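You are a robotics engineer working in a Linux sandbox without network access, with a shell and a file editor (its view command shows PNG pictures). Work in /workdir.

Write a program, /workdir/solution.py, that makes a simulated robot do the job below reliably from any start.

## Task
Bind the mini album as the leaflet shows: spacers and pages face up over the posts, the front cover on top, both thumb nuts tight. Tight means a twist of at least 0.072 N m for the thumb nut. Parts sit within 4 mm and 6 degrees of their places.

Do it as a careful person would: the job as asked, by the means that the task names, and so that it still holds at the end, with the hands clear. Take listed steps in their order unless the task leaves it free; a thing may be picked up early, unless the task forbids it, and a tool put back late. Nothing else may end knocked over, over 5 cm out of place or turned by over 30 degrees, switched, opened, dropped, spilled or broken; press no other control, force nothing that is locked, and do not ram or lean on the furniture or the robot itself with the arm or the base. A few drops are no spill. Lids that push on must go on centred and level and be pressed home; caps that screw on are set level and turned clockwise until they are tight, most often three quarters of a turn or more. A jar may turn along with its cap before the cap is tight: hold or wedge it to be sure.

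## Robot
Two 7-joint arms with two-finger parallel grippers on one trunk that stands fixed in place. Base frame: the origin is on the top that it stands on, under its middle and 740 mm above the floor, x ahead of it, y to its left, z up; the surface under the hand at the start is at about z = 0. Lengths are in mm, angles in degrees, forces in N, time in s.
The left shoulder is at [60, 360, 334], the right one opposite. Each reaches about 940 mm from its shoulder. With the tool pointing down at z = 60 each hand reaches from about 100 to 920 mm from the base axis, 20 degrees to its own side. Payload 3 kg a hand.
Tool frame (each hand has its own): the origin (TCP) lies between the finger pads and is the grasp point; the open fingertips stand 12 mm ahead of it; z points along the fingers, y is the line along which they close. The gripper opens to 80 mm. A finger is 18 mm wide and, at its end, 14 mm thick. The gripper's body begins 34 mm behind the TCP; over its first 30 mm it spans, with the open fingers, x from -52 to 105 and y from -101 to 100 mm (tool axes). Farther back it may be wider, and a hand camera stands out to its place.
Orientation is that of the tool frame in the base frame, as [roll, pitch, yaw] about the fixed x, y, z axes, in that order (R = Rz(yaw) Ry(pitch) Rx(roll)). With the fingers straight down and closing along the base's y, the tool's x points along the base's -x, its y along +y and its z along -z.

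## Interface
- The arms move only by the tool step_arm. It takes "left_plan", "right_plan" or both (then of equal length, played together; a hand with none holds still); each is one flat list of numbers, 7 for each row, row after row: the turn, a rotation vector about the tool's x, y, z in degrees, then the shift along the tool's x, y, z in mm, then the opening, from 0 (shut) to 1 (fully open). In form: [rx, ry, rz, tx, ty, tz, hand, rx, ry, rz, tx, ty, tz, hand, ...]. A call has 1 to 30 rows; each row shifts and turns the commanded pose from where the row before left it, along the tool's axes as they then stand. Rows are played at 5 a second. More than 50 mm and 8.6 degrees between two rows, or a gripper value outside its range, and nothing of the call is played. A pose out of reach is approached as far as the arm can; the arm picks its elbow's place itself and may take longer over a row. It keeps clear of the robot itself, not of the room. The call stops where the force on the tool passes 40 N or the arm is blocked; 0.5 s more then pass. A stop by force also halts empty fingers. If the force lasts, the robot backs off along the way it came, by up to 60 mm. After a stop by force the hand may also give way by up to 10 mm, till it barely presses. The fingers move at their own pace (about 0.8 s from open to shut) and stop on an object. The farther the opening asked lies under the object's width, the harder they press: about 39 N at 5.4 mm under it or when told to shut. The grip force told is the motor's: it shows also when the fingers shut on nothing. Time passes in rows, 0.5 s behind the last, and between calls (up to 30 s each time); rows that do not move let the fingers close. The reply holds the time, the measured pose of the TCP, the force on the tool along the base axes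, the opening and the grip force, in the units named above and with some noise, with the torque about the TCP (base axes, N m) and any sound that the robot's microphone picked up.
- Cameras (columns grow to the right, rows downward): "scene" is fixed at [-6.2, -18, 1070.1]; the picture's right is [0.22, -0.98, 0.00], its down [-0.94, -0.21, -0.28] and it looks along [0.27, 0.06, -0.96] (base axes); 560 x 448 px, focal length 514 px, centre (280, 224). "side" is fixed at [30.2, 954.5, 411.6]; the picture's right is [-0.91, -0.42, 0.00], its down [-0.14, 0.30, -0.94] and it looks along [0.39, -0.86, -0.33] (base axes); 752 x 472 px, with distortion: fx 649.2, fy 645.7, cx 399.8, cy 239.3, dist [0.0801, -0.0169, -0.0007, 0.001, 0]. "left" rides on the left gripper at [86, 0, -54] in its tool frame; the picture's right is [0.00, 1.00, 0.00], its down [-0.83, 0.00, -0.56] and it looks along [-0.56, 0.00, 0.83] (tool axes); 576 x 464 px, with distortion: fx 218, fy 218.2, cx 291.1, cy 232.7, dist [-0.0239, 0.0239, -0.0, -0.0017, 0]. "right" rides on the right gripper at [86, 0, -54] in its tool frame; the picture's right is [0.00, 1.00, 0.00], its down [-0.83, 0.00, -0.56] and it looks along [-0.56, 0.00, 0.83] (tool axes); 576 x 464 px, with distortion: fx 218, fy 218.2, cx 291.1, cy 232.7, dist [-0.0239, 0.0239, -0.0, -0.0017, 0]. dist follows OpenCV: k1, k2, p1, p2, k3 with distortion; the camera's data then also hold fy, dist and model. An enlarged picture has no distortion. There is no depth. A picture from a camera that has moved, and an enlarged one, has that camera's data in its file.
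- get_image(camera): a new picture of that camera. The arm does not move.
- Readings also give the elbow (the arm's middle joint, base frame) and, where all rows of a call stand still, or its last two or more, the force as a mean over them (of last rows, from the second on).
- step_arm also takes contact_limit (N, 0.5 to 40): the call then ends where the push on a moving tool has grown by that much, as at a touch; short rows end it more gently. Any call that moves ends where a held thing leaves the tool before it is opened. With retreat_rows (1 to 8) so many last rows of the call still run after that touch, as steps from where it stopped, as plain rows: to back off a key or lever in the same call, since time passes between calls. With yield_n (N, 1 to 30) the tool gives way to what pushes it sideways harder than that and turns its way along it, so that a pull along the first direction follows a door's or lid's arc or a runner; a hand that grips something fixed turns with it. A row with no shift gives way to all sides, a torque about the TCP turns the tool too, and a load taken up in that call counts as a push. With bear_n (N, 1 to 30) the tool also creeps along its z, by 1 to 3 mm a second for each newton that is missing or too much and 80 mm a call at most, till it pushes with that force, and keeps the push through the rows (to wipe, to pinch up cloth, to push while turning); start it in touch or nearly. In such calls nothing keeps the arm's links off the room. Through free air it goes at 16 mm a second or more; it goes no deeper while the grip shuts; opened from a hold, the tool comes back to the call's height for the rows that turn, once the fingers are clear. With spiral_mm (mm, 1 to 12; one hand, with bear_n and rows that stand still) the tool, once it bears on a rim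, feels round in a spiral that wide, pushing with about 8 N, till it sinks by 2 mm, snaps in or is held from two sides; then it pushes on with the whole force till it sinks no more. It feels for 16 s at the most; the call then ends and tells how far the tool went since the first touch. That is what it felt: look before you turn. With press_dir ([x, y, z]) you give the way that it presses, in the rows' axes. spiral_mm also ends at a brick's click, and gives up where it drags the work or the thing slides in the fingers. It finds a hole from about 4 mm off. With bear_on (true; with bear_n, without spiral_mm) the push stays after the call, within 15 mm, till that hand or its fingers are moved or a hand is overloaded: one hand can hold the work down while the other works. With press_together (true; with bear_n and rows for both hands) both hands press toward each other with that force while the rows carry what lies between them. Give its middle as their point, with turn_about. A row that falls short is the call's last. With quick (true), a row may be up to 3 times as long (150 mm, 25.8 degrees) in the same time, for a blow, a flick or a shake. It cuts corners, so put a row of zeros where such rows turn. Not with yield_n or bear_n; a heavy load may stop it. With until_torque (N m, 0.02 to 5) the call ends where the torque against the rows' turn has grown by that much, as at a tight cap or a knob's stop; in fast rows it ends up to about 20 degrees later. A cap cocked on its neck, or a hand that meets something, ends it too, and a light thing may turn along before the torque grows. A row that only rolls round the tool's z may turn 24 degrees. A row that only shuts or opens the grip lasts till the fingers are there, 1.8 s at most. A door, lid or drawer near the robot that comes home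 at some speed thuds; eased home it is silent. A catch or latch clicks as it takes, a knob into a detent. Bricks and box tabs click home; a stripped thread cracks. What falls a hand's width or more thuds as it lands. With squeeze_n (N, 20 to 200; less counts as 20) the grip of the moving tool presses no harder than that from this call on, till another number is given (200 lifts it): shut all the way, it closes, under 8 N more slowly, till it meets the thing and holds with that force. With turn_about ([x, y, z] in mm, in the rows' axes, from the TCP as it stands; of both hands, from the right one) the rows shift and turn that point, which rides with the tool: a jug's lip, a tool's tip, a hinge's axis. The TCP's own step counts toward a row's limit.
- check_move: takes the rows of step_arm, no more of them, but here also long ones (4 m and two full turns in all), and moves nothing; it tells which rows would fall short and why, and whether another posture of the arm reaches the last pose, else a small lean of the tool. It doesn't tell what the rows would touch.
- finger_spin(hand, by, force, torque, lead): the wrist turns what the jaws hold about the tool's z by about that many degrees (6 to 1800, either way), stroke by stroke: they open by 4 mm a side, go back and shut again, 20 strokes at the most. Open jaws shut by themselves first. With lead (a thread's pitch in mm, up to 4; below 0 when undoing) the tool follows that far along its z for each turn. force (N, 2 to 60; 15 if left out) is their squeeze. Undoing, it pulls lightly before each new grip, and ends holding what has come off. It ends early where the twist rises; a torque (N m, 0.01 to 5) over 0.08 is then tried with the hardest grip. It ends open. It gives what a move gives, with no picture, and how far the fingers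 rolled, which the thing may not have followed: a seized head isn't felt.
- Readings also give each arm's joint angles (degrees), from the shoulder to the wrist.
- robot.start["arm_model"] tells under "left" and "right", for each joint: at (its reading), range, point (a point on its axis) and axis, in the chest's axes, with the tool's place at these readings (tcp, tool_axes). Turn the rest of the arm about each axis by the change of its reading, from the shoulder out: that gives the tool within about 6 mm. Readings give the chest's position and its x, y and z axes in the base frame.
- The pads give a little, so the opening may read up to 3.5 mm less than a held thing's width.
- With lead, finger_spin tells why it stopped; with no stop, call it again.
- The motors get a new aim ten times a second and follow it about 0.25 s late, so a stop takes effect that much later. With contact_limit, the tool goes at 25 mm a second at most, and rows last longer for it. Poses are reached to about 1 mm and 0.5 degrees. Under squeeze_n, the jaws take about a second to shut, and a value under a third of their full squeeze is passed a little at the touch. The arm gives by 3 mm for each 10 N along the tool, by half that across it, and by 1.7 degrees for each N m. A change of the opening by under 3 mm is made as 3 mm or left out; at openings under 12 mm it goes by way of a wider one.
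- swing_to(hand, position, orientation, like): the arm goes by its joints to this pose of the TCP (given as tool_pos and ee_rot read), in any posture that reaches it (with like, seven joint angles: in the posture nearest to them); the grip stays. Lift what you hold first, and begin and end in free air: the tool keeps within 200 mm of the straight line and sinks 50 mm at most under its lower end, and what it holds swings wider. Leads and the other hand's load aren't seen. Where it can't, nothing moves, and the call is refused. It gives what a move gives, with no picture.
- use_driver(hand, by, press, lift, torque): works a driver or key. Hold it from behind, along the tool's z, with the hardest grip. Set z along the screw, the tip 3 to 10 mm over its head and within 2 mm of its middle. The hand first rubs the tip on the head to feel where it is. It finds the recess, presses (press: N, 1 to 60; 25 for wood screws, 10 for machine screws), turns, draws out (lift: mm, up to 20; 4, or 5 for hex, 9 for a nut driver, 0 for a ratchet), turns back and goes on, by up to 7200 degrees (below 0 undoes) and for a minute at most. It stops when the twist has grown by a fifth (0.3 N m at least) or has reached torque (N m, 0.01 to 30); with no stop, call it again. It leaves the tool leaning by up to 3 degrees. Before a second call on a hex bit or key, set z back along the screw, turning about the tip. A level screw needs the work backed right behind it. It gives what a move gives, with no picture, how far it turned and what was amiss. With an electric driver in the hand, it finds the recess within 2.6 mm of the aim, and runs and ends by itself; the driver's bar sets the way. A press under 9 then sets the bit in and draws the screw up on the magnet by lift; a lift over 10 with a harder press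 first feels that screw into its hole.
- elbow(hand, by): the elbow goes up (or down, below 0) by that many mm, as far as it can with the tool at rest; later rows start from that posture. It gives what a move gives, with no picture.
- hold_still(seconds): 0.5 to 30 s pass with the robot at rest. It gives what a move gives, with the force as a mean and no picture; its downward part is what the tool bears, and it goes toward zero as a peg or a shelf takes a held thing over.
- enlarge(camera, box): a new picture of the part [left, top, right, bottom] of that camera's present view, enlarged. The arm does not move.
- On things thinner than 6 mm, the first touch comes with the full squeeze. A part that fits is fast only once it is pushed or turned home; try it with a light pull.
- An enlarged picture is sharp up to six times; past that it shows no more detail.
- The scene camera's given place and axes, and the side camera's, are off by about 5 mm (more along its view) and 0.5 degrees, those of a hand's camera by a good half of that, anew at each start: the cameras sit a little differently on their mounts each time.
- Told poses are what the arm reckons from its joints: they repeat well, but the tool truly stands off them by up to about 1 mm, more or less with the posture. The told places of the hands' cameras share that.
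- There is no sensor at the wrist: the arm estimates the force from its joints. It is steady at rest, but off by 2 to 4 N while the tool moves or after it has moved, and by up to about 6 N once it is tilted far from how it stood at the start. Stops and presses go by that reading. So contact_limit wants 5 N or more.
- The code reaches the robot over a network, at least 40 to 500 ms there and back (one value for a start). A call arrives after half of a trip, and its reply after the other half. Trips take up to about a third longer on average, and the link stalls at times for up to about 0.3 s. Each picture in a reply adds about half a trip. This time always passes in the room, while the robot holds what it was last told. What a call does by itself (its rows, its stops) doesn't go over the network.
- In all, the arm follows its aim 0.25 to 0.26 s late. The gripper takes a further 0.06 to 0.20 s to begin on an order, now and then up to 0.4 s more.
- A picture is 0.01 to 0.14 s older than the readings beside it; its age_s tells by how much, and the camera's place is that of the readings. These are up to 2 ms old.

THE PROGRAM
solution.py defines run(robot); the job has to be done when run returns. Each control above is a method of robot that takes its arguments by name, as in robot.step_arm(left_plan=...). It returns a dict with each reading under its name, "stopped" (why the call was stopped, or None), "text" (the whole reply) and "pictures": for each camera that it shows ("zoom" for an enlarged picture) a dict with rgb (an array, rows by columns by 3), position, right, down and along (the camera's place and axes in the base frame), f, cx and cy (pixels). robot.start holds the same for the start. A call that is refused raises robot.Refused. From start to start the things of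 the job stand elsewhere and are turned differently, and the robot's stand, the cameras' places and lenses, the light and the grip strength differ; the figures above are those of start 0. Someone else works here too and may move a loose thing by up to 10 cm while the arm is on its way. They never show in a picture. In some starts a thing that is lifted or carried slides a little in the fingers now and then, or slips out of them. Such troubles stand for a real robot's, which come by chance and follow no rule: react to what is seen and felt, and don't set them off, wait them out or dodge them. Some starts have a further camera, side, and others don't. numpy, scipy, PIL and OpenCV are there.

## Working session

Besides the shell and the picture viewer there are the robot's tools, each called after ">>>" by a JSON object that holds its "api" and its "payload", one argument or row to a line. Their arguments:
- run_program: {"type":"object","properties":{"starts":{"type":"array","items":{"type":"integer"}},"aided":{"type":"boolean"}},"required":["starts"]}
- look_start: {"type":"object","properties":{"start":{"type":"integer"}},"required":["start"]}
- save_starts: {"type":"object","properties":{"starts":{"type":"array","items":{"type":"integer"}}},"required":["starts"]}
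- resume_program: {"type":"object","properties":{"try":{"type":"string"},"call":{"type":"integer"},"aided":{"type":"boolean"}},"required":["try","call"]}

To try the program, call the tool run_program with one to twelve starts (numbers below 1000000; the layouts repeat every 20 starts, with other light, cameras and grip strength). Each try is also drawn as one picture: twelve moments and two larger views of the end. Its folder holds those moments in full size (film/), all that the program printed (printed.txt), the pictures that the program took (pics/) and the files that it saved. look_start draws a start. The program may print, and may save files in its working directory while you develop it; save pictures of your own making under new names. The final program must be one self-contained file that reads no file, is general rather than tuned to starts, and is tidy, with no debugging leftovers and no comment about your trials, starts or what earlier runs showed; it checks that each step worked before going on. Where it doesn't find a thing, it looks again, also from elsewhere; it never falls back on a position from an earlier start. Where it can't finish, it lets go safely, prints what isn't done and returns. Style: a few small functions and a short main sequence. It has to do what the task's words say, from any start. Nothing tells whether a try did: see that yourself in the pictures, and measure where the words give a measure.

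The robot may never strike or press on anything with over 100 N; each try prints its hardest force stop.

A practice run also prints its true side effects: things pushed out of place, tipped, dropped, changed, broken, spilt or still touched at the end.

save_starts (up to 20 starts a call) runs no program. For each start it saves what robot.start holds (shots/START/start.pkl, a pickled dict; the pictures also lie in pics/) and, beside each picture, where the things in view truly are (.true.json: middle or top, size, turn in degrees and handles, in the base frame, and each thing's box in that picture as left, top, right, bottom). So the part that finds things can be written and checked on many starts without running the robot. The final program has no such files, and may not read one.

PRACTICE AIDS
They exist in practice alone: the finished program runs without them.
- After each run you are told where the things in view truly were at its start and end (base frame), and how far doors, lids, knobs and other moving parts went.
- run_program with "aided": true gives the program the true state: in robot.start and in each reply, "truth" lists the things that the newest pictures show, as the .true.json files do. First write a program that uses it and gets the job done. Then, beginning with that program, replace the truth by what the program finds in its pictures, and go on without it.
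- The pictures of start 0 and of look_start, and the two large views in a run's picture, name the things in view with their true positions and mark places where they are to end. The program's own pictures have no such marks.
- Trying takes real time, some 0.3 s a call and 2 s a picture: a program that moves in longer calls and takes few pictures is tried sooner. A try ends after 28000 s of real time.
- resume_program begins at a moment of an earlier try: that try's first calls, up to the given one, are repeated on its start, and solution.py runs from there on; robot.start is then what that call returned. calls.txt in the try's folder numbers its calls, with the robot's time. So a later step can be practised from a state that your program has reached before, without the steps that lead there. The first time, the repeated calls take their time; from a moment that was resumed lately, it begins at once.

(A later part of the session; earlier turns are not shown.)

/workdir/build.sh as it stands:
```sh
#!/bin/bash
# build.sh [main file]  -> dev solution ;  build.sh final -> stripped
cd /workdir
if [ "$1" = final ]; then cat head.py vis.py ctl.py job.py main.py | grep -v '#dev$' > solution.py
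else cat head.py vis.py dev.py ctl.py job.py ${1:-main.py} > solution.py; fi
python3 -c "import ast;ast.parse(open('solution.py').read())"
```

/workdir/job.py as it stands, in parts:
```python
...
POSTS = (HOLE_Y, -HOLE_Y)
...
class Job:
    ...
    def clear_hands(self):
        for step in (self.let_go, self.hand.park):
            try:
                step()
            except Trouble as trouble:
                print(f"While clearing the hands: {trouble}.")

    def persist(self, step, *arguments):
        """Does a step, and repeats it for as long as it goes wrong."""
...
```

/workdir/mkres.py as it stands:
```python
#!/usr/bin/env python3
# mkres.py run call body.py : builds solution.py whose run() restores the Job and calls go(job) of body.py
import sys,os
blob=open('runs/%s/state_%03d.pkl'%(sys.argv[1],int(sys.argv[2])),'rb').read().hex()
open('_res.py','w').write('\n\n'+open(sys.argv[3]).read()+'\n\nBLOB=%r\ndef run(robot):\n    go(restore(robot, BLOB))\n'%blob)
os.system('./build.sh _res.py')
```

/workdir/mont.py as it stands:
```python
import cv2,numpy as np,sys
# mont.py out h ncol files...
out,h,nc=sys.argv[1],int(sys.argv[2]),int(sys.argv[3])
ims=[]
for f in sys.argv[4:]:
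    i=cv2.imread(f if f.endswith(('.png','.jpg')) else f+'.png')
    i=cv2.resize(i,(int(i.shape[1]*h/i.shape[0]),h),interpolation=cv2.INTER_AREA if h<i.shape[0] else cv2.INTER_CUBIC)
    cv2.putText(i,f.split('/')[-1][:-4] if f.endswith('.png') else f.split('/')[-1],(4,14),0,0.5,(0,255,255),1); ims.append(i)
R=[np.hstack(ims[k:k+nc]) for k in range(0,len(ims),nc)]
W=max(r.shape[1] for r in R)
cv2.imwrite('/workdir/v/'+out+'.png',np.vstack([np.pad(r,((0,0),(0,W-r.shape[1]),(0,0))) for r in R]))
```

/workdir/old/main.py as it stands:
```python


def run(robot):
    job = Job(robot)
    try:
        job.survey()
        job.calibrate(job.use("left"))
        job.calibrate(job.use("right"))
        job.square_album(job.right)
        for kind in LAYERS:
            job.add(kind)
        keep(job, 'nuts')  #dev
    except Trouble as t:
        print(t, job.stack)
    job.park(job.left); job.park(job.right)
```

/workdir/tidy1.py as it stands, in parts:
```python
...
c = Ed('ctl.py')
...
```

```bash
cd /workdir && sed -n '376,396p' runs/056_start39015/calls.txt | tr '\n' ';'; echo; grep '=====' runs/057_start39015/log.txt; cat b16.py; cat main.py; python3 - <<'E'
calls=[l.split() for l in open('/workdir/runs/056_start39015/calls.txt')]
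t=[float(c[1]) for c in calls]
print([(c[0],c[3],round(t[i]-t[i-1],1)) for i,c in enumerate(calls) if 210<=i<=275])
E
```

```text
376 962.2 s check_move;377 964.2 s step_arm;378 965.8 s step_arm;379 966.0 s enlarge;380 969.7 s step_arm;381 971.6 s step_arm;382 973.6 s step_arm;383 975.2 s step_arm;384 977.1 s step_arm;385 978.7 s step_arm;386 980.3 s step_arm;387 981.9 s step_arm;388 982.2 s enlarge;389 984.7 s step_arm;390 985.0 s enlarge;391 987.4 s step_arm;392 987.7 s enlarge;393 989.7 s step_arm;394 990.0 s enlarge;395 991.7 s check_move;396 998.5 s step_arm;
===== spacer call 29
===== pink call 64
===== spacer call 88
===== yellow call 108
===== spacer call 132
===== green call 160
===== spacer call 183
===== blue call 205
===== spacer call 252
===== front call 273
===== nut call 301
===== tighten call 340
===== nut call 359
===== tighten call 382
def go(job):
    job.add('blue'); print('done', job.link.n)


def run(robot):
    job = Job(robot)
    try:
        job.persist(job.survey)
        for name in ("left", "right"):
            job.persist(job.calibrate, name)
        for kind in LAYERS:
            job.add(kind)
        job.persist(job.find_wedge)
        for post in POSTS:
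            job.add("nut")
            keep(job, 'tighten')  #dev
            job.persist(job.tighten, post)
        job.persist(job.tighten, POSTS[0])
        print("The album is bound.")
    except Trouble as trouble:
        missing = ", ".join(PARTS[len(job.stack) + job.nuts:]) or "nothing"
        print(f"Not done: {trouble}. Not on the posts: {missing}. The nuts are not both tight.")
    finally:
        job.clear_hands()
[('211', 'step_arm', 1.5), ('212', 'step_arm', 1.6), ('213', 'step_arm', 1.9), ('214', 'enlarge', 0.3), ('215', 'check_move', 0.6), ('216', 'step_arm', 1.6), ('217', 'step_arm', 2.0), ('218', 'step_arm', 1.4), ('219', 'step_arm', 1.8), ('220', 'step_arm', 1.6), ('221', 'step_arm', 3.3), ('222', 'step_arm', 4.6), ('223', 'step_arm', 1.6), ('224', 'enlarge', 0.3), ('225', 'step_arm', 2.2), ('226', 'step_arm', 4.6), ('227', 'step_arm', 3.3), ('228', 'enlarge', 0.2), ('229', 'step_arm', 6.6), ('230', 'step_arm', 1.6), ('231', 'enlarge', 0.3), ('232', 'step_arm', 2.0), ('233', 'step_arm', 3.2), ('234', 'check_move', 0.3), ('235', 'step_arm', 6.8), ('236', 'step_arm', 2.2), ('237', 'step_arm', 1.6), ('238', 'enlarge', 0.3), ('239', 'step_arm', 3.7), ('240', 'step_arm', 1.8), ('241', 'step_arm', 2.0), ('242', 'step_arm', 1.6), ('243', 'step_arm', 2.0), ('244', 'elbow', 1.3), ('245', 'step_arm', 2.4), ('246', 'enlarge', 0.3), ('247', 'step_arm', 2.5), ('248', 'enlarge', 0.3), ('249', 'step_arm', 2.9), ('250', 'step_arm', 2.6), ('251', 'step_arm', 2.6), ('252', 'step_arm', 2.6), ('253', 'step_arm', 2.8), ('254', 'step_arm', 1.1), ('255', 'step_arm', 2.0), ('256', 'step_arm', 1.2), ('257', 'enlarge', 0.3), ('258', 'check_move', 0.7), ('259', 'step_arm', 6.8), ('260', 'step_arm', 3.1), ('261', 'enlarge', 0.3), ('262', 'step_arm', 3.7), ('263', 'step_arm', 2.0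), ('264', 'step_arm', 2.0), ('265', 'step_arm', 2.4), ('266', 'elbow', 1.1), ('267', 'step_arm', 2.8), ('268', 'enlarge', 0.3), ('269', 'step_arm', 2.4), ('270', 'enlarge', 0.3), ('271', 'step_arm', 2.9), ('272', 'step_arm', 2.6), ('273', 'step_arm', 2.6), ('274', 'step_arm', 2.6), ('275', 'step_arm', 2.6), ('276', 'step_arm', 1.6)]
```

```bash
cd /workdir && cat > b17.py <<'E'
def go(job):
    job.hand = job.right
    job.kind, job.rests, job.tried = "nut", job.places["nut"][:1], Counter()
    job.places["nut"] = []
    job.right.aim = job.right.pose; job.right.opening = min(1.0, job.right["width"] / 80)
    job.persist(job.bring, "nut", 1)
    job.nuts += 1
    job.persist(job.tighten, POSTS[1])
    job.persist(job.tighten, POSTS[0])
    job.clear_hands()
    print('done', job.link.n)
E
python3 mkres.py 057_start39015 359 b17.py
```

```text
(no output)
```

>>> {"api": "resume_program", "payload": {
  "try": "056_start39015",
  "call": 386,
  "aided": false
}}

```text
start 39015: the program ran to its end; ended at 1405 s after 137 calls; force stops 0; side effects: none; picture: runs/058_start39015/film.png
truly, at the start (base frame, mm): album back cover middle [389.0, 122.0, 18.0], turned -159.0 degrees; spacer strip middle [236.0, -51.0, 16.0], turned -97.0 degrees; pink album page middle [310.0, 323.0, 17.0], turned -91.0 degrees; spacer strip middle [229.0, -101.0, 16.0], turned -97.0 degrees; yellow album page middle [327.0, -127.0, 17.0], turned -97.0 degrees; spacer strip middle [223.0, -150.0, 16.0], turned -97.0 degrees; green album page middle [411.0, 396.0, 17.0], turned -91.0 degrees; spacer strip middle [216.0, -200.0, 16.0], turned -97.0 degrees; blue album page middle [211.0, 371.0, 17.0], turned -91.0 degrees; spacer strip middle [210.0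, -249.0, 16.0], turned -97.0 degrees; album front cover middle [424.0, -156.0, 16.0], turned -97.0 degrees; thumb nut middle [311.0, -252.0, 12.0], turned 83.0 degrees; thumb nut middle [377.0, -247.0, 12.0], turned -148.0 degrees; mini album leaflet middle [626.0, 127.0, 133.0], turned -87.0 degrees; mini album parts board middle [321.0, -173.0, 7.0], turned -97.0 degrees; mini album parts board middle [311.0, 372.0, 7.0], turned -91.0 degrees
truly, at the end (base frame, mm): album back cover middle [341.0, 1.0, 18.0], turned -5.0 degrees; spacer strip middle [292.0, 5.0, 4.0], turned -5.0 degrees; pink album page middle [345.0, 1.0, 8.0], turned -5.0 degrees; spacer strip middle [292.0, 5.0, 9.0], turned -5.0 degrees; yellow album page middle [345.0, 0.0, 13.0], turned -5.0 degrees; spacer strip middle [292.0, 5.0, 14.0], turned -5.0 degrees; green album page middle [345.0, 0.0, 18.0], turned -5.0 degrees; spacer strip middle [292.0, 5.0, 19.0], turned -5.0 degrees; blue album page middle [345.0, 0.0, 23.0], turned -5.0 degrees; spacer strip middle [292.0, 5.0, 24.0], turned -5.0 degrees; album front cover middle [340.0, 0.0, 27.0], turned -5.0 degrees; thumb nut middle [290.0, -15.0, 34.0], turned -118.0 degrees; thumb nut middle [294.0, 25.0, 34.0], turned -173.0 degrees; mini album parts board middle [311.0, 372.0, 7.0], turned -91.0 degrees
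done 496
```

```bash
cd /workdir; grep -n 'blob\|candidate\|finger_spin\|stopped\|gap\|gauge\|underside' runs/058_start39015/log.txt | cut -c1-260; cd runs/058_start39015; python3 /workdir/mont.py a 200 7 $(ls c*.jpg | sort | head -28)
```

```text
8:  candidate 0.92 [397.4 -122.5 18.0 y0.0 t0.0]
13:   blob 0.90 [398.4 -123.5 18.0 y0.0 t0.0] 0.66 58.91
21:#372 step_arm R {'contact_limit': 7} [399.1, -123.7, 18.1] [0.8, 0.8, 0.8] 32.20 0.30 0.12 [18, 23, 11, 149, -28, 10, -183] stopped in row 20 (right hand): the force on the tool changed by as much as was asked; the commanded pose now lies on the row's line,
28:#379 step_arm R {'contact_limit': 7} [374.7, -7.6, 42.7] [1.5, 0.1, -0.6] 14.20 23.90 0.50 [39, 34, -8, 126, 70, 70, 20] stopped in row 13 (right hand): the force on the tool changed by as much as was asked; the commanded pose now lies on the row's line, as
34:  candidate 0.79 [288.7 33.4 18.0 y0.0 t0.0]
40:   blob 0.82 [297.7 30.4 30.0 y0.0 t0.0] 0.29 16.70
43:  candidate 0.76 [369.7 -2.6 18.0 y0.0 t0.0]
50:   blob 0.82 [371.7 -6.6 42.0 y0.0 t0.0] 0.33 34.08
56:#398 step_arm R {'contact_limit': 7} [371.5, -6.5, 40.9] [0.7, 0.3, 0.5] 32.20 0.00 0.15 [58, 23, -7, 141, 10, 16, 7] stopped in row 20 (right hand): the force on the tool changed by as much as was asked; the commanded pose now lies on the row's line, as fa
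62:#404 step_arm R {'contact_limit': 7} [375.2, -8.7, 42.8] [3.5, 0.7, -0.6] 14.20 24.00 0.59 [36, 34, -5, 126, 68, 69, 21] stopped in row 14 (right hand): the force on the tool changed by as much as was asked; the commanded pose now lies on the row's line, as
68:  candidate 0.84 [288.2 34.3 18.0 y0.0 t0.0]
74:   blob 0.85 [298.2 30.3 30.0 y0.0 t0.0] 0.28 14.70
77:  candidate 0.73 [372.2 -7.7 18.0 y0.0 t0.0]
84:   blob 0.82 [373.2 -8.7 42.0 y0.0 t0.0] 0.39 137.77
90:#423 step_arm R {'contact_limit': 7} [373.1, -8.0, 40.9] [0.7, 0.0, 0.7] 31.70 0.00 0.08 [67, 24, -15, 141, 20, 18, 76] stopped in row 20 (right hand): the force on the tool changed by as much as was asked; the commanded pose now lies on the row's line, as 
96:#429 step_arm R {'contact_limit': 7} [374.3, -7.7, 42.5] [3.4, 1.0, -1.0] 14.20 24.60 0.61 [33, 34, -3, 126, 68, 68, 20] stopped in row 13 (right hand): the force on the tool changed by as much as was asked; the commanded pose now lies on the row's line, as
102:  candidate 0.80 [288.3 34.3 18.0 y0.0 t0.0]
108:   blob 0.90 [297.3 30.3 33.0 y0.0 t0.0] 0.31 24.93
111:  candidate 0.80 [370.3 -6.7 18.0 y0.0 t0.0]
118:   blob 0.82 [373.3 -7.7 36.0 y0.0 t0.0] 0.26 1.35
135:#455 step_arm R {'contact_limit': 7} [319.6, -3.6, 45.4] [1.2, 0.1, -0.6] 14.40 23.30 0.27 [46, 27, 0, 128, 30, 55, 22] stopped in row 8 (right hand): the force on the tool changed by as much as was asked; the commanded pose now lies on the row's line, as 
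136:  gauge -0.61
146:#461 step_arm R {'contact_limit': 7} [293.0, -9.9, 50.0] [1.5, 0.6, -0.1] 14.40 23.10 0.43 [46, 24, 2, 134, 32, 52, 22] stopped in row 5 (right hand): the force on the tool changed by as much as was asked; the commanded pose now lies on the row's line, as 
147:  underside 33.61 nut
148:  underside 33.61 nut
161:  gap 5.49
164:#470 finger_spin R {'by': 1800, 'force': 30, 'torque': 0.105, 'lead': 0.8} [292.1, -12.9, 45.2] [0.3, -0.2, 0.4] 24.00 0.00 0.08 [86, 20, -23, 150, 34, 14, 119] fingers rolled: 1130.0 strokes: 7
171:  gap 2.91
175:#478 finger_spin R {'by': 1800, 'force': 30, 'torque': 0.105, 'lead': 0.8} [291.8, -14.3, 44.0] [0.0, 0.4, -0.1] 23.00 0.10 -0.02 [54, 17, 2, 151, -4, 12, 15] fingers rolled: 1038.0 strokes: 8 stopped: the twist at the wrist rose to the torque asked for
181:  gap 0.41
184:#484 finger_spin R {'by': 1800, 'force': 30, 'torque': 0.105, 'lead': 0.8} [290.6, -13.7, 46.5] [1.1, 0.6, 0.0] 22.80 0.00 0.09 [63, 17, -5, 152, 8, 12, 70] fingers rolled: 12.0 strokes: 2 stopped: the twist at the wrist rose to the torque asked for
190:  gap 0.53
194:#491 finger_spin R {'by': 1800, 'force': 30, 'torque': 0.105, 'lead': 0.8} [294.6, 25.7, 45.5] [1.0, -0.3, -1.2] 24.00 0.00 0.19 [65, 20, -5, 145, 7, 15, 64] fingers rolled: 12.0 strokes: 2 stopped: the twist at the wrist rose to the torque asked for
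```

View /workdir/v/a.png

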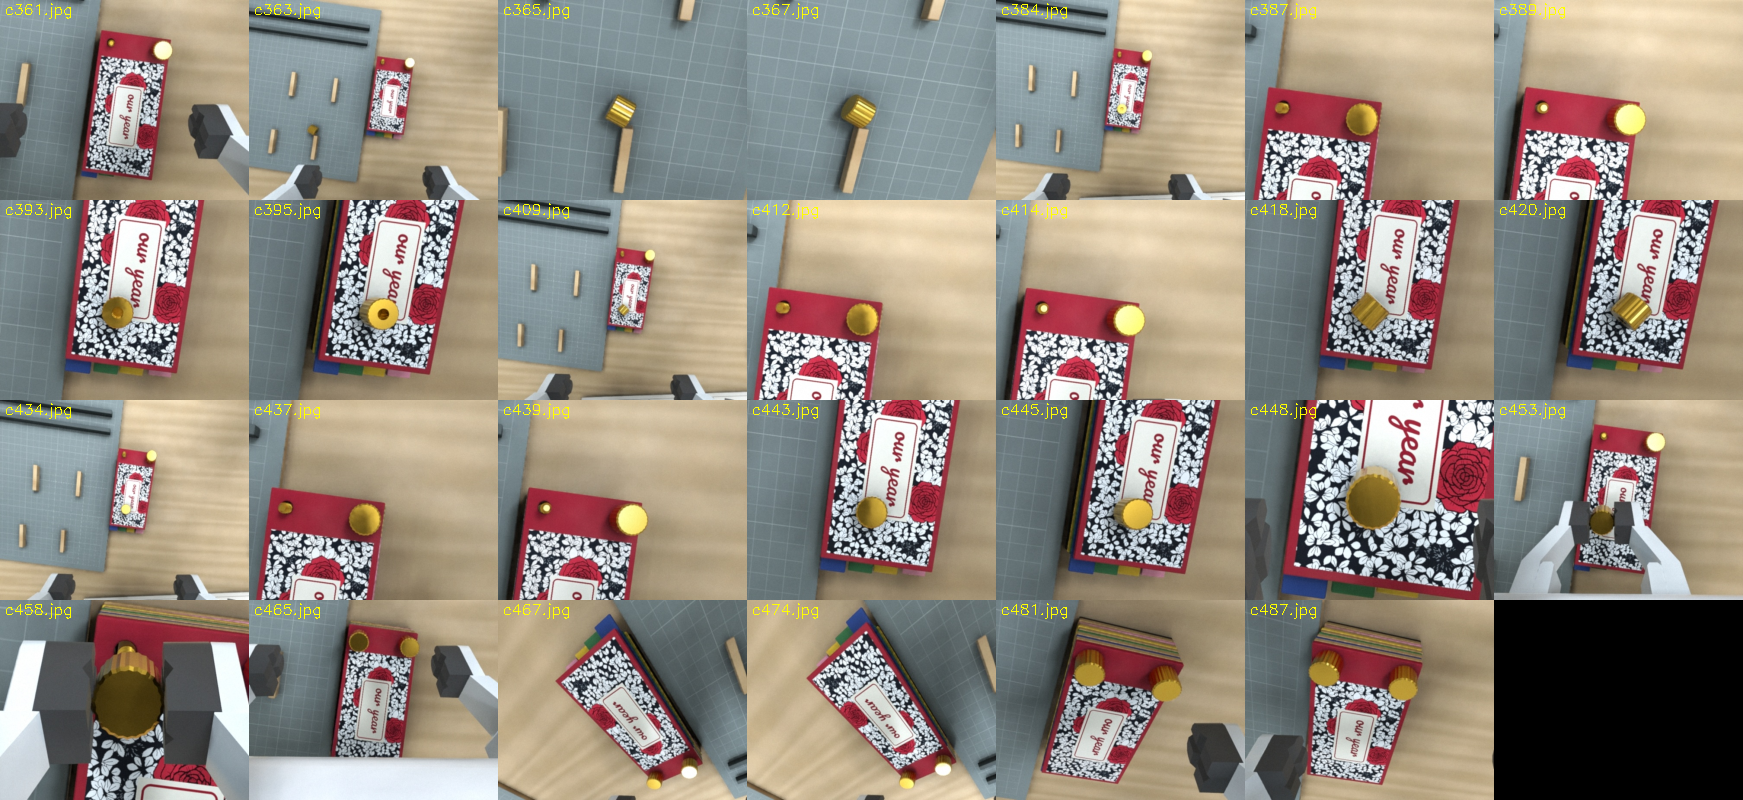

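```bash
cd /workdir && ./build.sh final && awk 'length>120' solution.py | wc -l && grep -c 'note(\|keep(\|#dev\|truth\|open(' solution.py; diff final_056.py solution.py; cp solution.py final_059.py
```

```text
0
0
71c71
< SMOOTH, ROUGH = 0.25, 0.55  # the most grain that the cap of a nut shows in the open, and with things mirrored in it
---
> SMOOTH, ROUGH = 0.12, 0.55  # the most grain that the cap of a nut shows in the open, and with things mirrored in it
386c386
<     if all(cap is not None and grain(view, cap)[0] < SMOOTH for view, cap in zip((first, second), caps)):
---
>     if all(cap is not None for cap in caps) and min(grain(first, caps[0])[0], grain(second, caps[1])[0]) < SMOOTH:
```

>>> {"api": "run_program", "payload": {
  "starts": [50000,51002,52004,53007,54010,55011,56012,57015,58016,59017,60018,61013],
  "aided": false
}}

```text
start 50000: the program ran to its end; ended at 1149 s after 405 calls; force stops 0; side effects: none; picture: runs/059_start50000/film.png
truly, at the start (base frame, mm): album back cover middle [359.0, 105.0, 18.0], turned 173.0 degrees; spacer strip middle [221.0, -115.0, 16.0], turned -80.0 degrees; pink album page middle [365.0, 336.0, 17.0], turned -85.0 degrees; spacer strip middle [230.0, -164.0, 16.0], turned -80.0 degrees; yellow album page middle [331.0, -160.0, 17.0], turned -80.0 degrees; spacer strip middle [239.0, -213.0, 16.0], turned -80.0 degrees; green album page middle [457.0, 420.0, 17.0], turned -85.0 degrees; spacer strip middle [247.0, -262.0, 16.0], turned -80.0 degrees; blue album page middle [261.0, 372.0, 17.0], turned -85.0 degrees; spacer strip middle [256.0, -312.0, 16.0], turned -80.0 degrees; album front cover middle [432.0, -159.0, 16.0], turned -80.0 degrees; thumb nut middle [353.0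, -284.0, 12.0], turned 100.0 degrees; thumb nut middle [412.0, -274.0, 12.0], turned 100.0 degrees; mini album leaflet middle [650.0, 108.0, 133.0], turned -90.0 degrees; mini album parts board middle [360.0, 385.0, 7.0], turned -85.0 degrees; mini album parts board middle [339.0, -206.0, 7.0], turned -80.0 degrees
truly, at the end (base frame, mm): album back cover middle [334.0, -35.0, 18.0], turned 12.0 degrees; spacer strip middle [286.0, -45.0, 4.0], turned 12.0 degrees; pink album page middle [338.0, -34.0, 8.0], turned 12.0 degrees; spacer strip middle [286.0, -45.0, 9.0], turned 12.0 degrees; yellow album page middle [338.0, -34.0, 13.0], turned 12.0 degrees; spacer strip middle [286.0, -45.0, 14.0], turned 12.0 degrees; green album page middle [338.0, -34.0, 18.0], turned 12.0 degrees; spacer strip middle [286.0, -45.0, 19.0], turned 11.0 degrees; blue album page middle [338.0, -36.0, 23.0], turned 11.0 degrees; spacer strip middle [286.0, -45.0, 24.0], turned 11.0 degrees; album front cover middle [334.0, -36.0, 27.0], turned 11.0 degrees; thumb nut middle [290.0, -65.0, 35.0], turned 67.0 degrees; thumb nut middle [282.0, -25.0, 34.0], turned 66.0 degrees; mini album parts board middle [360.0, 385.0, 7.0], turned -85.0 degrees; mini album parts board middle [339.0, -208.0, 7.0], turned -80.0 degrees
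The album is bound.

start 51002: the program ran to its end; ended at 1146 s after 406 calls; force stops 0; side effects: none; picture: runs/059_start51002/film.png
truly, at the start (base frame, mm): album back cover middle [392.0, 136.0, 18.0], turned 49.0 degrees; spacer strip middle [229.0, -73.0, 16.0], turned -92.0 degrees; pink album page middle [369.0, 345.0, 17.0], turned -88.0 degrees; spacer strip middle [227.0, -123.0, 16.0], turned -92.0 degrees; yellow album page middle [327.0, -141.0, 17.0], turned -92.0 degrees; spacer strip middle [225.0, -173.0, 16.0], turned -92.0 degrees; green album page middle [466.0, 424.0, 17.0], turned -88.0 degrees; spacer strip middle [223.0, -223.0, 16.0], turned -92.0 degrees; blue album page middle [267.0, 386.0, 17.0], turned -88.0 degrees; spacer strip middle [221.0, -273.0, 16.0], turned -92.0 degrees; album front cover middle [426.0, -161.0, 16.0], turned -92.0 degrees; thumb nut middle [321.0, -267.0, 12.0], turned 88.0 degrees; thumb nut middle [398.0, -264.0, 12.0], turned 101.0 degrees; mini album leaflet middle [643.0, 96.0, 133.0], turned -91.0 degrees; mini album parts board middle [367.0, 394.0, 7.0], turned -88.0 degrees; mini album parts board middle [325.0, -187.0, 7.0], turned -92.0 degrees
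truly, at the end (base frame, mm): album back cover middle [336.0, -13.0, 18.0], turned -2.0 degrees; spacer strip middle [287.0, -12.0, 4.0], turned -3.0 degrees; pink album page middle [340.0, -14.0, 8.0], turned -3.0 degrees; spacer strip middle [287.0, -11.0, 9.0], turned -2.0 degrees; yellow album page middle [340.0, -14.0, 13.0], turned -2.0 degrees; spacer strip middle [287.0, -11.0, 14.0], turned -2.0 degrees; green album page middle [340.0, -13.0, 18.0], turned -2.0 degrees; spacer strip middle [287.0, -12.0, 19.0], turned -2.0 degrees; blue album page middle [340.0, -14.0, 23.0], turned -2.0 degrees; spacer strip middle [287.0, -12.0, 24.0], turned -2.0 degrees; album front cover middle [336.0, -13.0, 27.0], turned -2.0 degrees; thumb nut middle [287.0, -31.0, 34.0], turned 63.0 degrees; thumb nut middle [288.0, 9.0, 34.0], turned 76.0 degrees; mini album parts board middle [367.0, 394.0, 7.0], turned -88.0 degrees
Trying again: the nut part is not where it was.
The album is bound.

start 52004: the program ran to its end; ended at 1166 s after 399 calls; force stops 0; side effects: none; picture: runs/059_start52004/film.png
truly, at the start (base frame, mm): album back cover middle [368.0, 102.0, 18.0], turned 54.0 degrees; spacer strip middle [246.0, -92.0, 16.0], turned -98.0 degrees; pink album page middle [363.0, 330.0, 17.0], turned -85.0 degrees; spacer strip middle [239.0, -142.0, 16.0], turned -98.0 degrees; yellow album page middle [336.0, -169.0, 17.0], turned -98.0 degrees; spacer strip middle [232.0, -191.0, 16.0], turned -98.0 degrees; green album page middle [456.0, 414.0, 17.0], turned -85.0 degrees; spacer strip middle [225.0, -241.0, 16.0], turned -98.0 degrees; blue album page middle [260.0, 366.0, 17.0], turned -85.0 degrees; spacer strip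 middle [218.0, -290.0, 16.0], turned -98.0 degrees; album front cover middle [433.0, -199.0, 16.0], turned -98.0 degrees; thumb nut middle [319.0, -294.0, 12.0], turned 82.0 degrees; thumb nut middle [379.0, -282.0, 12.0], turned -147.0 degrees; mini album leaflet middle [638.0, 100.0, 133.0], turned -90.0 degrees; mini album parts board middle [359.0, 379.0, 7.0], turned -85.0 degrees; mini album parts board middle [330.0, -215.0, 7.0], turned -98.0 degrees
truly, at the end (base frame, mm): album back cover middle [338.0, -40.0, 18.0], turned -8.0 degrees; spacer strip middle [290.0, -33.0, 4.0], turned -8.0 degrees; pink album page middle [343.0, -41.0, 8.0], turned -8.0 degrees; spacer strip middle [290.0, -33.0, 9.0], turned -8.0 degrees; yellow album page middle [342.0, -41.0, 13.0], turned -8.0 degrees; spacer strip middle [290.0, -33.0, 14.0], turned -8.0 degrees; green album page middle [342.0, -42.0, 18.0], turned -8.0 degrees; spacer strip middle [290.0, -34.0, 19.0], turned -8.0 degrees; blue album page middle [342.0, -41.0, 23.0], turned -8.0 degrees; spacer strip middle [289.0, -34.0, 24.0], turned -8.0 degrees; album front cover middle [338.0, -41.0, 27.0], turned -8.0 degrees; thumb nut middle [287.0, -53.0, 34.0], turned 60.0 degrees; thumb nut middle [292.0, -14.0, 34.0], turned -171.0 degrees; mini album parts board middle [359.0, 379.0, 7.0], turned -85.0 degrees; mini album parts board middle [330.0, -215.0, 7.0], turned -98.0 degrees
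The album is bound.

start 53007: the program ran to its end; ended at 1171 s after 396 calls; force stops 0; side effects: none; picture: runs/059_start53007/film.png
truly, at the start (base frame, mm): album back cover middle [345.0, 188.0, 18.0], turned -154.0 degrees; spacer strip middle [218.0, -28.0, 16.0], turned -92.0 degrees; pink album page middle [350.0, 413.0, 17.0], turned -97.0 degrees; spacer strip middle [216.0, -78.0, 16.0], turned -92.0 degrees; yellow album page middle [316.0, -96.0, 17.0], turned -92.0 degrees; spacer strip middle [214.0, -128.0, 16.0], turned -92.0 degrees; green album page middle [459.0, 475.0, 17.0], turned -97.0 degrees; spacer strip middle [212.0, -178.0, 16.0], turned -92.0 degrees; blue album page middle [257.0, 470.0, 17.0], turned -97.0 degrees; spacer strip middle [210.0, -228.0, 16.0], turned -92.0 degrees; album front cover middle [415.0, -116.0, 16.0], turned -92.0 degrees; thumb nut middle [311.0, -222.0, 12.0], turned 88.0 degrees; thumb nut middle [376.0, -214.0, 12.0], turned 27.0 degrees; mini album leaflet middle [593.0, 76.0, 133.0], turned -90.0 degrees; mini album parts board middle [314.0, -142.0, 7.0], turned -92.0 degrees; mini album parts board middle [356.0, 461.0, 7.0], turned -97.0 degrees
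truly, at the end (base frame, mm): album back cover middle [337.0, 27.0, 18.0], turned -2.0 degrees; spacer strip middle [288.0, 29.0, 4.0], turned -2.0 degrees; pink album page middle [341.0, 27.0, 8.0], turned -2.0 degrees; spacer strip middle [288.0, 29.0, 9.0], turned -2.0 degrees; yellow album page middle [341.0, 27.0, 13.0], turned -2.0 degrees; spacer strip middle [288.0, 29.0, 14.0], turned -2.0 degrees; green album page middle [341.0, 27.0, 18.0], turned -2.0 degrees; spacer strip middle [288.0, 29.0, 19.0], turned -2.0 degrees; blue album page middle [341.0, 27.0, 23.0], turned -2.0 degrees; spacer strip middle [288.0, 28.0, 24.0], turned -2.0 degrees; album front cover middle [337.0, 27.0, 27.0], turned -2.0 degrees; thumb nut middle [288.0, 9.0, 34.0], turned 62.0 degrees; thumb nut middle [289.0, 49.0, 34.0], turned 2.0 degrees; mini album parts board middle [356.0, 461.0, 7.0], turned -97.0 degrees
The album is bound.

start 54010: the program ran to its end; ended at 1153 s after 419 calls; force stops 0; side effects: none; picture: runs/059_start54010/film.png
truly, at the start (base frame, mm): album back cover middle [367.0, 133.0, 18.0], turned -73.0 degrees; spacer strip middle [239.0, -81.0, 16.0], turned -83.0 degrees; pink album page middle [336.0, 343.0, 17.0], turned -88.0 degrees; spacer strip middle [245.0, -130.0, 16.0], turned -83.0 degrees; yellow album page middle [346.0, -132.0, 17.0], turned -83.0 degrees; spacer strip middle [251.0, -180.0, 16.0], turned -83.0 degrees; green album page middle [433.0, 422.0, 17.0], turned -88.0 degrees; spacer strip middle [257.0, -230.0, 16.0], turned -83.0 degrees; blue album page middle [234.0, 385.0, 17.0], turned -88.0 degrees; spacer strip middle [263.0, -279.0, 16.0], turned -83.0 degrees; album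 front cover middle [447.0, -136.0, 16.0], turned -83.0 degrees; thumb nut middle [361.0, -258.0, 12.0], turned 97.0 degrees; thumb nut middle [421.0, -250.0, 12.0], turned 97.0 degrees; mini album leaflet middle [647.0, 137.0, 133.0], turned -91.0 degrees; mini album parts board middle [352.0, -178.0, 7.0], turned -83.0 degrees
truly, at the end (base frame, mm): album back cover middle [328.0, -3.0, 18.0], turned 7.0 degrees; spacer strip middle [279.0, -8.0, 4.0], turned 6.0 degrees; pink album page middle [332.0, -4.0, 8.0], turned 6.0 degrees; spacer strip middle [279.0, -9.0, 9.0], turned 6.0 degrees; yellow album page middle [332.0, -3.0, 13.0], turned 6.0 degrees; spacer strip middle [279.0, -9.0, 14.0], turned 6.0 degrees; green album page middle [332.0, -2.0, 18.0], turned 7.0 degrees; spacer strip middle [279.0, -9.0, 19.0], turned 6.0 degrees; blue album page middle [332.0, -3.0, 23.0], turned 7.0 degrees; spacer strip middle [279.0, -10.0, 24.0], turned 6.0 degrees; album front cover middle [328.0, -4.0, 27.0], turned 7.0 degrees; thumb nut middle [282.0, -29.0, 34.0], turned 63.0 degrees; thumb nut middle [277.0, 11.0, 34.0], turned 70.0 degrees; mini album parts board middle [334.0, 392.0, 7.0], turned -88.0 degrees
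The album is bound.

start 55011: the program ran to its end; ended at 1190 s after 393 calls; force stops 0; side effects: none; picture: runs/059_start55011/film.png
truly, at the start (base frame, mm): album back cover middle [380.0, 27.0, 18.0], turned -12.0 degrees; spacer strip middle [282.0, -108.0, 16.0], turned -111.0 degrees; pink album page middle [367.0, 306.0, 17.0], turned -87.0 degrees; spacer strip middle [264.0, -155.0, 16.0], turned -111.0 degrees; yellow album page middle [352.0, -204.0, 17.0], turned -111.0 degrees; spacer strip middle [246.0, -201.0, 16.0], turned -111.0 degrees; green album page middle [462.0, 387.0, 17.0], turned -87.0 degrees; spacer strip middle [228.0, -248.0, 16.0], turned -111.0 degrees; blue album page middle [264.0, 345.0, 17.0], turned -87.0 degrees; spacer strip middle [210.0, -295.0, 16.0], turned -111.0 degrees; album front cover middle [440.0, -254.0, 16.0], turned -111.0 degrees; thumb nut middle [330.0, -313.0, 12.0], turned -55.0 degrees; thumb nut middle [363.0, -343.0, 12.0], turned 69.0 degrees; mini album leaflet middle [643.0, 42.0, 133.0], turned -91.0 degrees; mini album parts board middle [336.0, -247.0, 7.0], turned -111.0 degrees; mini album parts board middle [364.0, 355.0, 7.0], turned -87.0 degrees
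truly, at the end (base frame, mm): album back cover middle [333.0, -68.0, 18.0], turned -17.0 degrees; spacer strip middle [286.0, -54.0, 4.0], turned -18.0 degrees; pink album page middle [337.0, -71.0, 8.0], turned -18.0 degrees; spacer strip middle [286.0, -54.0, 9.0], turned -18.0 degrees; yellow album page middle [337.0, -71.0, 13.0], turned -18.0 degrees; spacer strip middle [286.0, -54.0, 14.0], turned -18.0 degrees; green album page middle [337.0, -69.0, 18.0], turned -17.0 degrees; spacer strip middle [286.0, -54.0, 19.0], turned -17.0 degrees; blue album page middle [336.0, -70.0, 23.0], turned -17.0 degrees; spacer strip middle [285.0, -55.0, 24.0], turned -17.0 degrees; album front cover middle [333.0, -69.0, 27.0], turned -17.0 degrees; thumb nut middle [292.0, -35.0, 34.0], turned -86.0 degrees; thumb nut middle [280.0, -74.0, 34.0], turned 35.0 degrees; mini album parts board middle [364.0, 355.0, 7.0], turned -87.0 degrees; mini album parts board middle [334.0, -253.0, 7.0], turned -110.0 degrees
The album is bound.

start 56012: the program ran to its end; ended at 1104 s after 404 calls; force stops 0; side effects: none; picture: runs/059_start56012/film.png
truly, at the start (base frame, mm): album back cover middle [377.0, -4.0, 18.0], turned -69.0 degrees; spacer strip middle [237.0, -179.0, 16.0], turned -83.0 degrees; pink album page middle [352.0, 291.0, 17.0], turned -96.0 degrees; spacer strip middle [243.0, -228.0, 16.0], turned -83.0 degrees; yellow album page middle [344.0, -230.0, 17.0], turned -83.0 degrees; spacer strip middle [249.0, -278.0, 16.0], turned -83.0 degrees; green album page middle [459.0, 355.0, 17.0], turned -96.0 degrees; spacer strip middle [255.0, -328.0, 16.0], turned -83.0 degrees; blue album page middle [257.0, 346.0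, 17.0], turned -96.0 degrees; spacer strip middle [261.0, -377.0, 16.0], turned -83.0 degrees; album front cover middle [445.0, -234.0, 16.0], turned -83.0 degrees; thumb nut middle [359.0, -355.0, 12.0], turned 97.0 degrees; thumb nut middle [419.0, -348.0, 12.0], turned 97.0 degrees; mini album leaflet middle [649.0, 5.0, 133.0], turned -90.0 degrees; mini album parts board middle [350.0, -276.0, 7.0], turned -83.0 degrees
truly, at the end (base frame, mm): album back cover middle [337.0, -107.0, 18.0], turned 9.0 degrees; spacer strip middle [288.0, -114.0, 4.0], turned 8.0 degrees; pink album page middle [340.0, -106.0, 8.0], turned 9.0 degrees; spacer strip middle [288.0, -114.0, 9.0], turned 9.0 degrees; yellow album page middle [341.0, -106.0, 13.0], turned 9.0 degrees; spacer strip middle [288.0, -115.0, 14.0], turned 9.0 degrees; green album page middle [341.0, -107.0, 18.0], turned 9.0 degrees; spacer strip middle [288.0, -115.0, 19.0], turned 9.0 degrees; blue album page middle [341.0, -107.0, 23.0], turned 9.0 degrees; spacer strip middle [288.0, -115.0, 24.0], turned 9.0 degrees; album front cover middle [336.0, -107.0, 27.0], turned 9.0 degrees; thumb nut middle [291.0, -134.0, 34.0], turned 60.0 degrees; thumb nut middle [285.0, -95.0, 34.0], turned 59.0 degrees; mini album parts board middle [350.0, -280.0, 7.0], turned -83.0 degrees; mini album parts board middle [357.0, 339.0, 7.0], turned -96.0 degrees
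The album is bound.

start 57015: the program ran to its end; ended at 1299 s after 426 calls; force stops 0; side effects: none; picture: runs/059_start57015/film.png
truly, at the start (base frame, mm): album back cover middle [389.0, 122.0, 18.0], turned -159.0 degrees; spacer strip middle [236.0, -51.0, 16.0], turned -97.0 degrees; pink album page middle [310.0, 323.0, 17.0], turned -91.0 degrees; spacer strip middle [229.0, -101.0, 16.0], turned -97.0 degrees; yellow album page middle [327.0, -127.0, 17.0], turned -97.0 degrees; spacer strip middle [223.0, -150.0, 16.0], turned -97.0 degrees; green album page middle [411.0, 396.0, 17.0], turned -91.0 degrees; spacer strip middle [216.0, -200.0, 16.0], turned -97.0 degrees; blue album page middle [211.0, 371.0, 17.0], turned -91.0 degrees; spacer strip middle [210.0, -249.0, 16.0], turned -97.0 degrees; album front cover middle [424.0, -156.0, 16.0], turned -97.0 degrees; thumb nut middle [311.0, -252.0, 12.0], turned 83.0 degrees; thumb nut middle [377.0, -247.0, 12.0], turned -148.0 degrees; mini album leaflet middle [626.0, 127.0, 133.0], turned -87.0 degrees; mini album parts board middle [311.0, 372.0, 7.0], turned -91.0 degrees; mini album parts board middle [321.0, -173.0, 7.0], turned -97.0 degrees
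truly, at the end (base frame, mm): album back cover middle [344.0, -8.0, 18.0], turned -4.0 degrees; spacer strip middle [296.0, -4.0, 4.0], turned -5.0 degrees; pink album page middle [348.0, -8.0, 8.0], turned -5.0 degrees; spacer strip middle [295.0, -4.0, 9.0], turned -5.0 degrees; yellow album page middle [348.0, -8.0, 13.0], turned -5.0 degrees; spacer strip middle [295.0, -4.0, 14.0], turned -4.0 degrees; green album page middle [348.0, -9.0, 18.0], turned -5.0 degrees; spacer strip middle [296.0, -4.0, 19.0], turned -4.0 degrees; blue album page middle [348.0, -8.0, 23.0], turned -4.0 degrees; spacer strip middle [295.0, -4.0, 24.0], turned -5.0 degrees; album front cover middle [344.0, -8.0, 27.0], turned -4.0 degrees; thumb nut middle [294.0, -24.0, 34.0], turned 46.0 degrees; thumb nut middle [297.0, 16.0, 34.0], turned -172.0 degrees; mini album parts board middle [311.0, 372.0, 7.0], turned -91.0 degrees
The album is bound.

start 58016: the program ran to its end; ended at 1173 s after 435 calls; force stops 0; side effects: none; picture: runs/059_start58016/film.png
truly, at the start (base frame, mm): album back cover middle [358.0, 207.0, 18.0], turned -143.0 degrees; spacer strip middle [235.0, -59.0, 16.0], turned -90.0 degrees; pink album page middle [362.0, 433.0, 17.0], turned -83.0 degrees; spacer strip middle [235.0, -109.0, 16.0], turned -90.0 degrees; yellow album page middle [335.0, -123.0, 17.0], turned -90.0 degrees; spacer strip middle [235.0, -159.0, 16.0], turned -90.0 degrees; green album page middle [451.0, 520.0, 17.0], turned -83.0 degrees; spacer strip middle [235.0, -209.0, 16.0], turned -90.0 degrees; blue album page middle [257.0, 465.0, 17.0], turned -83.0 degrees; spacer strip middle [236.0, -259.0, 16.0], turned -90.0 degrees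; album front cover middle [435.0, -138.0, 16.0], turned -90.0 degrees; thumb nut middle [340.0, -233.0, 12.0], turned -98.0 degrees; thumb nut middle [396.0, -249.0, 12.0], turned 90.0 degrees; mini album leaflet middle [642.0, 170.0, 133.0], turned -92.0 degrees; mini album parts board middle [355.0, 481.0, 7.0], turned -83.0 degrees; mini album parts board middle [335.0, -169.0, 7.0], turned -90.0 degrees
truly, at the end (base frame, mm): album back cover middle [333.0, 3.0, 18.0], turned 1.0 degrees; spacer strip middle [285.0, 2.0, 4.0], turned 1.0 degrees; pink album page middle [338.0, 4.0, 8.0], turned 1.0 degrees; spacer strip middle [285.0, 3.0, 9.0], turned 1.0 degrees; yellow album page middle [338.0, 3.0, 13.0], turned 1.0 degrees; spacer strip middle [285.0, 2.0, 14.0], turned 1.0 degrees; green album page middle [337.0, 3.0, 18.0], turned 1.0 degrees; spacer strip middle [285.0, 2.0, 19.0], turned 1.0 degrees; blue album page middle [337.0, 3.0, 23.0], turned 1.0 degrees; spacer strip middle [284.0, 2.0, 24.0], turned 1.0 degrees; album front cover middle [333.0, 2.0, 27.0], turned 0.0 degrees; thumb nut middle [284.0, 23.0, 34.0], turned -119.0 degrees; thumb nut middle [285.0, -17.0, 34.0], turned 70.0 degrees; mini album parts board middle [357.0, 483.0, 7.0], turned -82.0 degrees; mini album leaflet middle [642.0, 170.0, 133.0], turned -92.0 degrees
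Trying again: the left hand was stopped: stopped in row 5 (left hand): the held thing left the tool; the commanded pose is now the measured one.
The album is bound.

start 59017: the program ran to its end; ended at 1173 s after 397 calls; force stops 0; side effects: none; picture: runs/059_start59017/film.png
truly, at the start (base frame, mm): album back cover middle [367.0, 38.0, 18.0], turned -109.0 degrees; spacer strip middle [234.0, -100.0, 16.0], turned -88.0 degrees; pink album page middle [364.0, 287.0, 17.0], turned -81.0 degrees; spacer strip middle [236.0, -150.0, 16.0], turned -88.0 degrees; yellow album page middle [336.0, -160.0, 17.0], turned -88.0 degrees; spacer strip middle [238.0, -200.0, 16.0], turned -88.0 degrees; green album page middle [451.0, 376.0, 17.0], turned -81.0 degrees; spacer strip middle [240.0, -250.0, 16.0], turned -88.0 degrees; blue album page middle [258.0, 316.0, 17.0], turned -81.0 degrees; spacer strip middle [242.0, -300.0, 16.0], turned -88.0 degrees; album front cover middle [437.0, -171.0, 16.0], turned -88.0 degrees; thumb nut middle [342.0, -286.0, 12.0], turned 92.0 degrees; thumb nut middle [402.0, -283.0, 12.0], turned 92.0 degrees; mini album leaflet middle [651.0, 26.0, 133.0], turned -90.0 degrees; mini album parts board middle [338.0, -206.0, 7.0], turned -88.0 degrees; mini album parts board middle [356.0, 335.0, 7.0], turned -81.0 degrees
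truly, at the end (base frame, mm): album back cover middle [332.0, -39.0, 18.0], turned 4.0 degrees; spacer strip middle [283.0, -42.0, 4.0], turned 3.0 degrees; pink album page middle [336.0, -39.0, 8.0], turned 3.0 degrees; spacer strip middle [284.0, -43.0, 9.0], turned 3.0 degrees; yellow album page middle [336.0, -39.0, 13.0], turned 3.0 degrees; spacer strip middle [283.0, -43.0, 14.0], turned 3.0 degrees; green album page middle [336.0, -39.0, 18.0], turned 4.0 degrees; spacer strip middle [283.0, -42.0, 19.0], turned 3.0 degrees; blue album page middle [336.0, -39.0, 23.0], turned 3.0 degrees; spacer strip middle [283.0, -43.0, 24.0], turned 3.0 degrees; album front cover middle [332.0, -40.0, 27.0], turned 3.0 degrees; thumb nut middle [285.0, -62.0, 34.0], turned 58.0 degrees; thumb nut middle [282.0, -22.0, 34.0], turned 69.0 degrees; mini album parts board middle [356.0, 335.0, 7.0], turned -81.0 degrees; mini album parts board middle [338.0, -209.0, 7.0], turned -87.0 degrees
The album is bound.

start 60018: the program ran to its end; ended at 1119 s after 409 calls; force stops 0; side effects: none; picture: runs/059_start60018/film.png
truly, at the start (base frame, mm): album back cover middle [364.0, 25.0, 18.0], turned -158.0 degrees; spacer strip middle [275.0, -144.0, 16.0], turned -90.0 degrees; pink album page middle [334.0, 251.0, 17.0], turned -83.0 degrees; spacer strip middle [275.0, -194.0, 16.0], turned -90.0 degrees; yellow album page middle [375.0, -207.0, 17.0], turned -90.0 degrees; spacer strip middle [275.0, -244.0, 16.0], turned -90.0 degrees; green album page middle [424.0, 338.0, 17.0], turned -83.0 degrees; spacer strip middle [276.0, -294.0, 16.0], turned -90.0 degrees; blue album page middle [229.0, 284.0, 17.0], turned -83.0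 degrees; spacer strip middle [276.0, -344.0, 16.0], turned -90.0 degrees; album front cover middle [475.0, -223.0, 16.0], turned -90.0 degrees; thumb nut middle [385.0, -350.0, 12.0], turned 34.0 degrees; thumb nut middle [436.0, -333.0, 12.0], turned 90.0 degrees; mini album leaflet middle [638.0, 50.0, 133.0], turned -90.0 degrees; mini album parts board middle [375.0, -253.0, 7.0], turned -90.0 degrees; mini album parts board middle [328.0, 300.0, 7.0], turned -83.0 degrees
truly, at the end (base frame, mm): album back cover middle [326.0, -79.0, 18.0], turned -1.0 degrees; spacer strip middle [277.0, -78.0, 4.0], turned -1.0 degrees; pink album page middle [330.0, -79.0, 8.0], turned -1.0 degrees; spacer strip middle [277.0, -77.0, 9.0], turned -1.0 degrees; yellow album page middle [330.0, -78.0, 13.0], turned -1.0 degrees; spacer strip middle [277.0, -78.0, 14.0], turned -1.0 degrees; green album page middle [330.0, -79.0, 18.0], turned -1.0 degrees; spacer strip middle [277.0, -78.0, 19.0], turned -1.0 degrees; blue album page middle [330.0, -80.0, 23.0], turned -2.0 degrees; spacer strip middle [277.0, -79.0, 24.0], turned -2.0 degrees; album front cover middle [326.0, -79.0, 27.0], turned -2.0 degrees; thumb nut middle [276.0, -98.0, 34.0], turned 5.0 degrees; thumb nut middle [277.0, -58.0, 34.0], turned 63.0 degrees; mini album parts board middle [375.0, -255.0, 7.0], turned -89.0 degrees; mini album parts board middle [328.0, 300.0, 7.0], turned -83.0 degrees
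The album is bound.

start 61013: the program ran to its end; ended at 1131 s after 403 calls; force stops 0; side effects: none; picture: runs/059_start61013/film.png
truly, at the start (base frame, mm): album back cover middle [406.0, 167.0, 18.0], turned 141.0 degrees; spacer strip middle [210.0, -58.0, 16.0], turned -85.0 degrees; pink album page middle [373.0, 402.0, 17.0], turned -90.0 degrees; spacer strip middle [214.0, -108.0, 16.0], turned -85.0 degrees; yellow album page middle [315.0, -114.0, 17.0], turned -85.0 degrees; spacer strip middle [218.0, -158.0, 16.0], turned -85.0 degrees; green album page middle [473.0, 477.0, 17.0], turned -90.0 degrees; spacer strip middle [223.0, -208.0, 16.0], turned -85.0 degrees; blue album page middle [273.0, 447.0, 17.0], turned -90.0 degrees; spacer strip middle [227.0, -258.0, 16.0], turned -85.0 degrees; album front cover middle [416.0, -121.0, 16.0], turned -85.0 degrees; mini album leaflet middle [643.0, 150.0, 133.0], turned -90.0 degrees; mini album parts board middle [373.0, 451.0, 7.0], turned -90.0 degrees
truly, at the end (base frame, mm): album back cover middle [328.0, 10.0, 18.0], turned 7.0 degrees; spacer strip middle [280.0, 4.0, 4.0], turned 7.0 degrees; pink album page middle [333.0, 10.0, 8.0], turned 7.0 degrees; spacer strip middle [280.0, 3.0, 9.0], turned 8.0 degrees; yellow album page middle [332.0, 10.0, 13.0], turned 7.0 degrees; spacer strip middle [280.0, 4.0, 14.0], turned 7.0 degrees; green album page middle [332.0, 9.0, 18.0], turned 7.0 degrees; spacer strip middle [280.0, 3.0, 19.0], turned 7.0 degrees; blue album page middle [333.0, 10.0, 23.0], turned 7.0 degrees; spacer strip middle [280.0, 4.0, 24.0], turned 7.0 degrees; album front cover middle [328.0, 10.0, 27.0], turned 7.0 degrees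; thumb nut middle [282.0, -16.0, 34.0], turned 66.0 degrees; thumb nut middle [277.0, 24.0, 34.0], turned 75.0 degrees; mini album parts board middle [373.0, 451.0, 7.0], turned -90.0 degrees
The album is bound.
```

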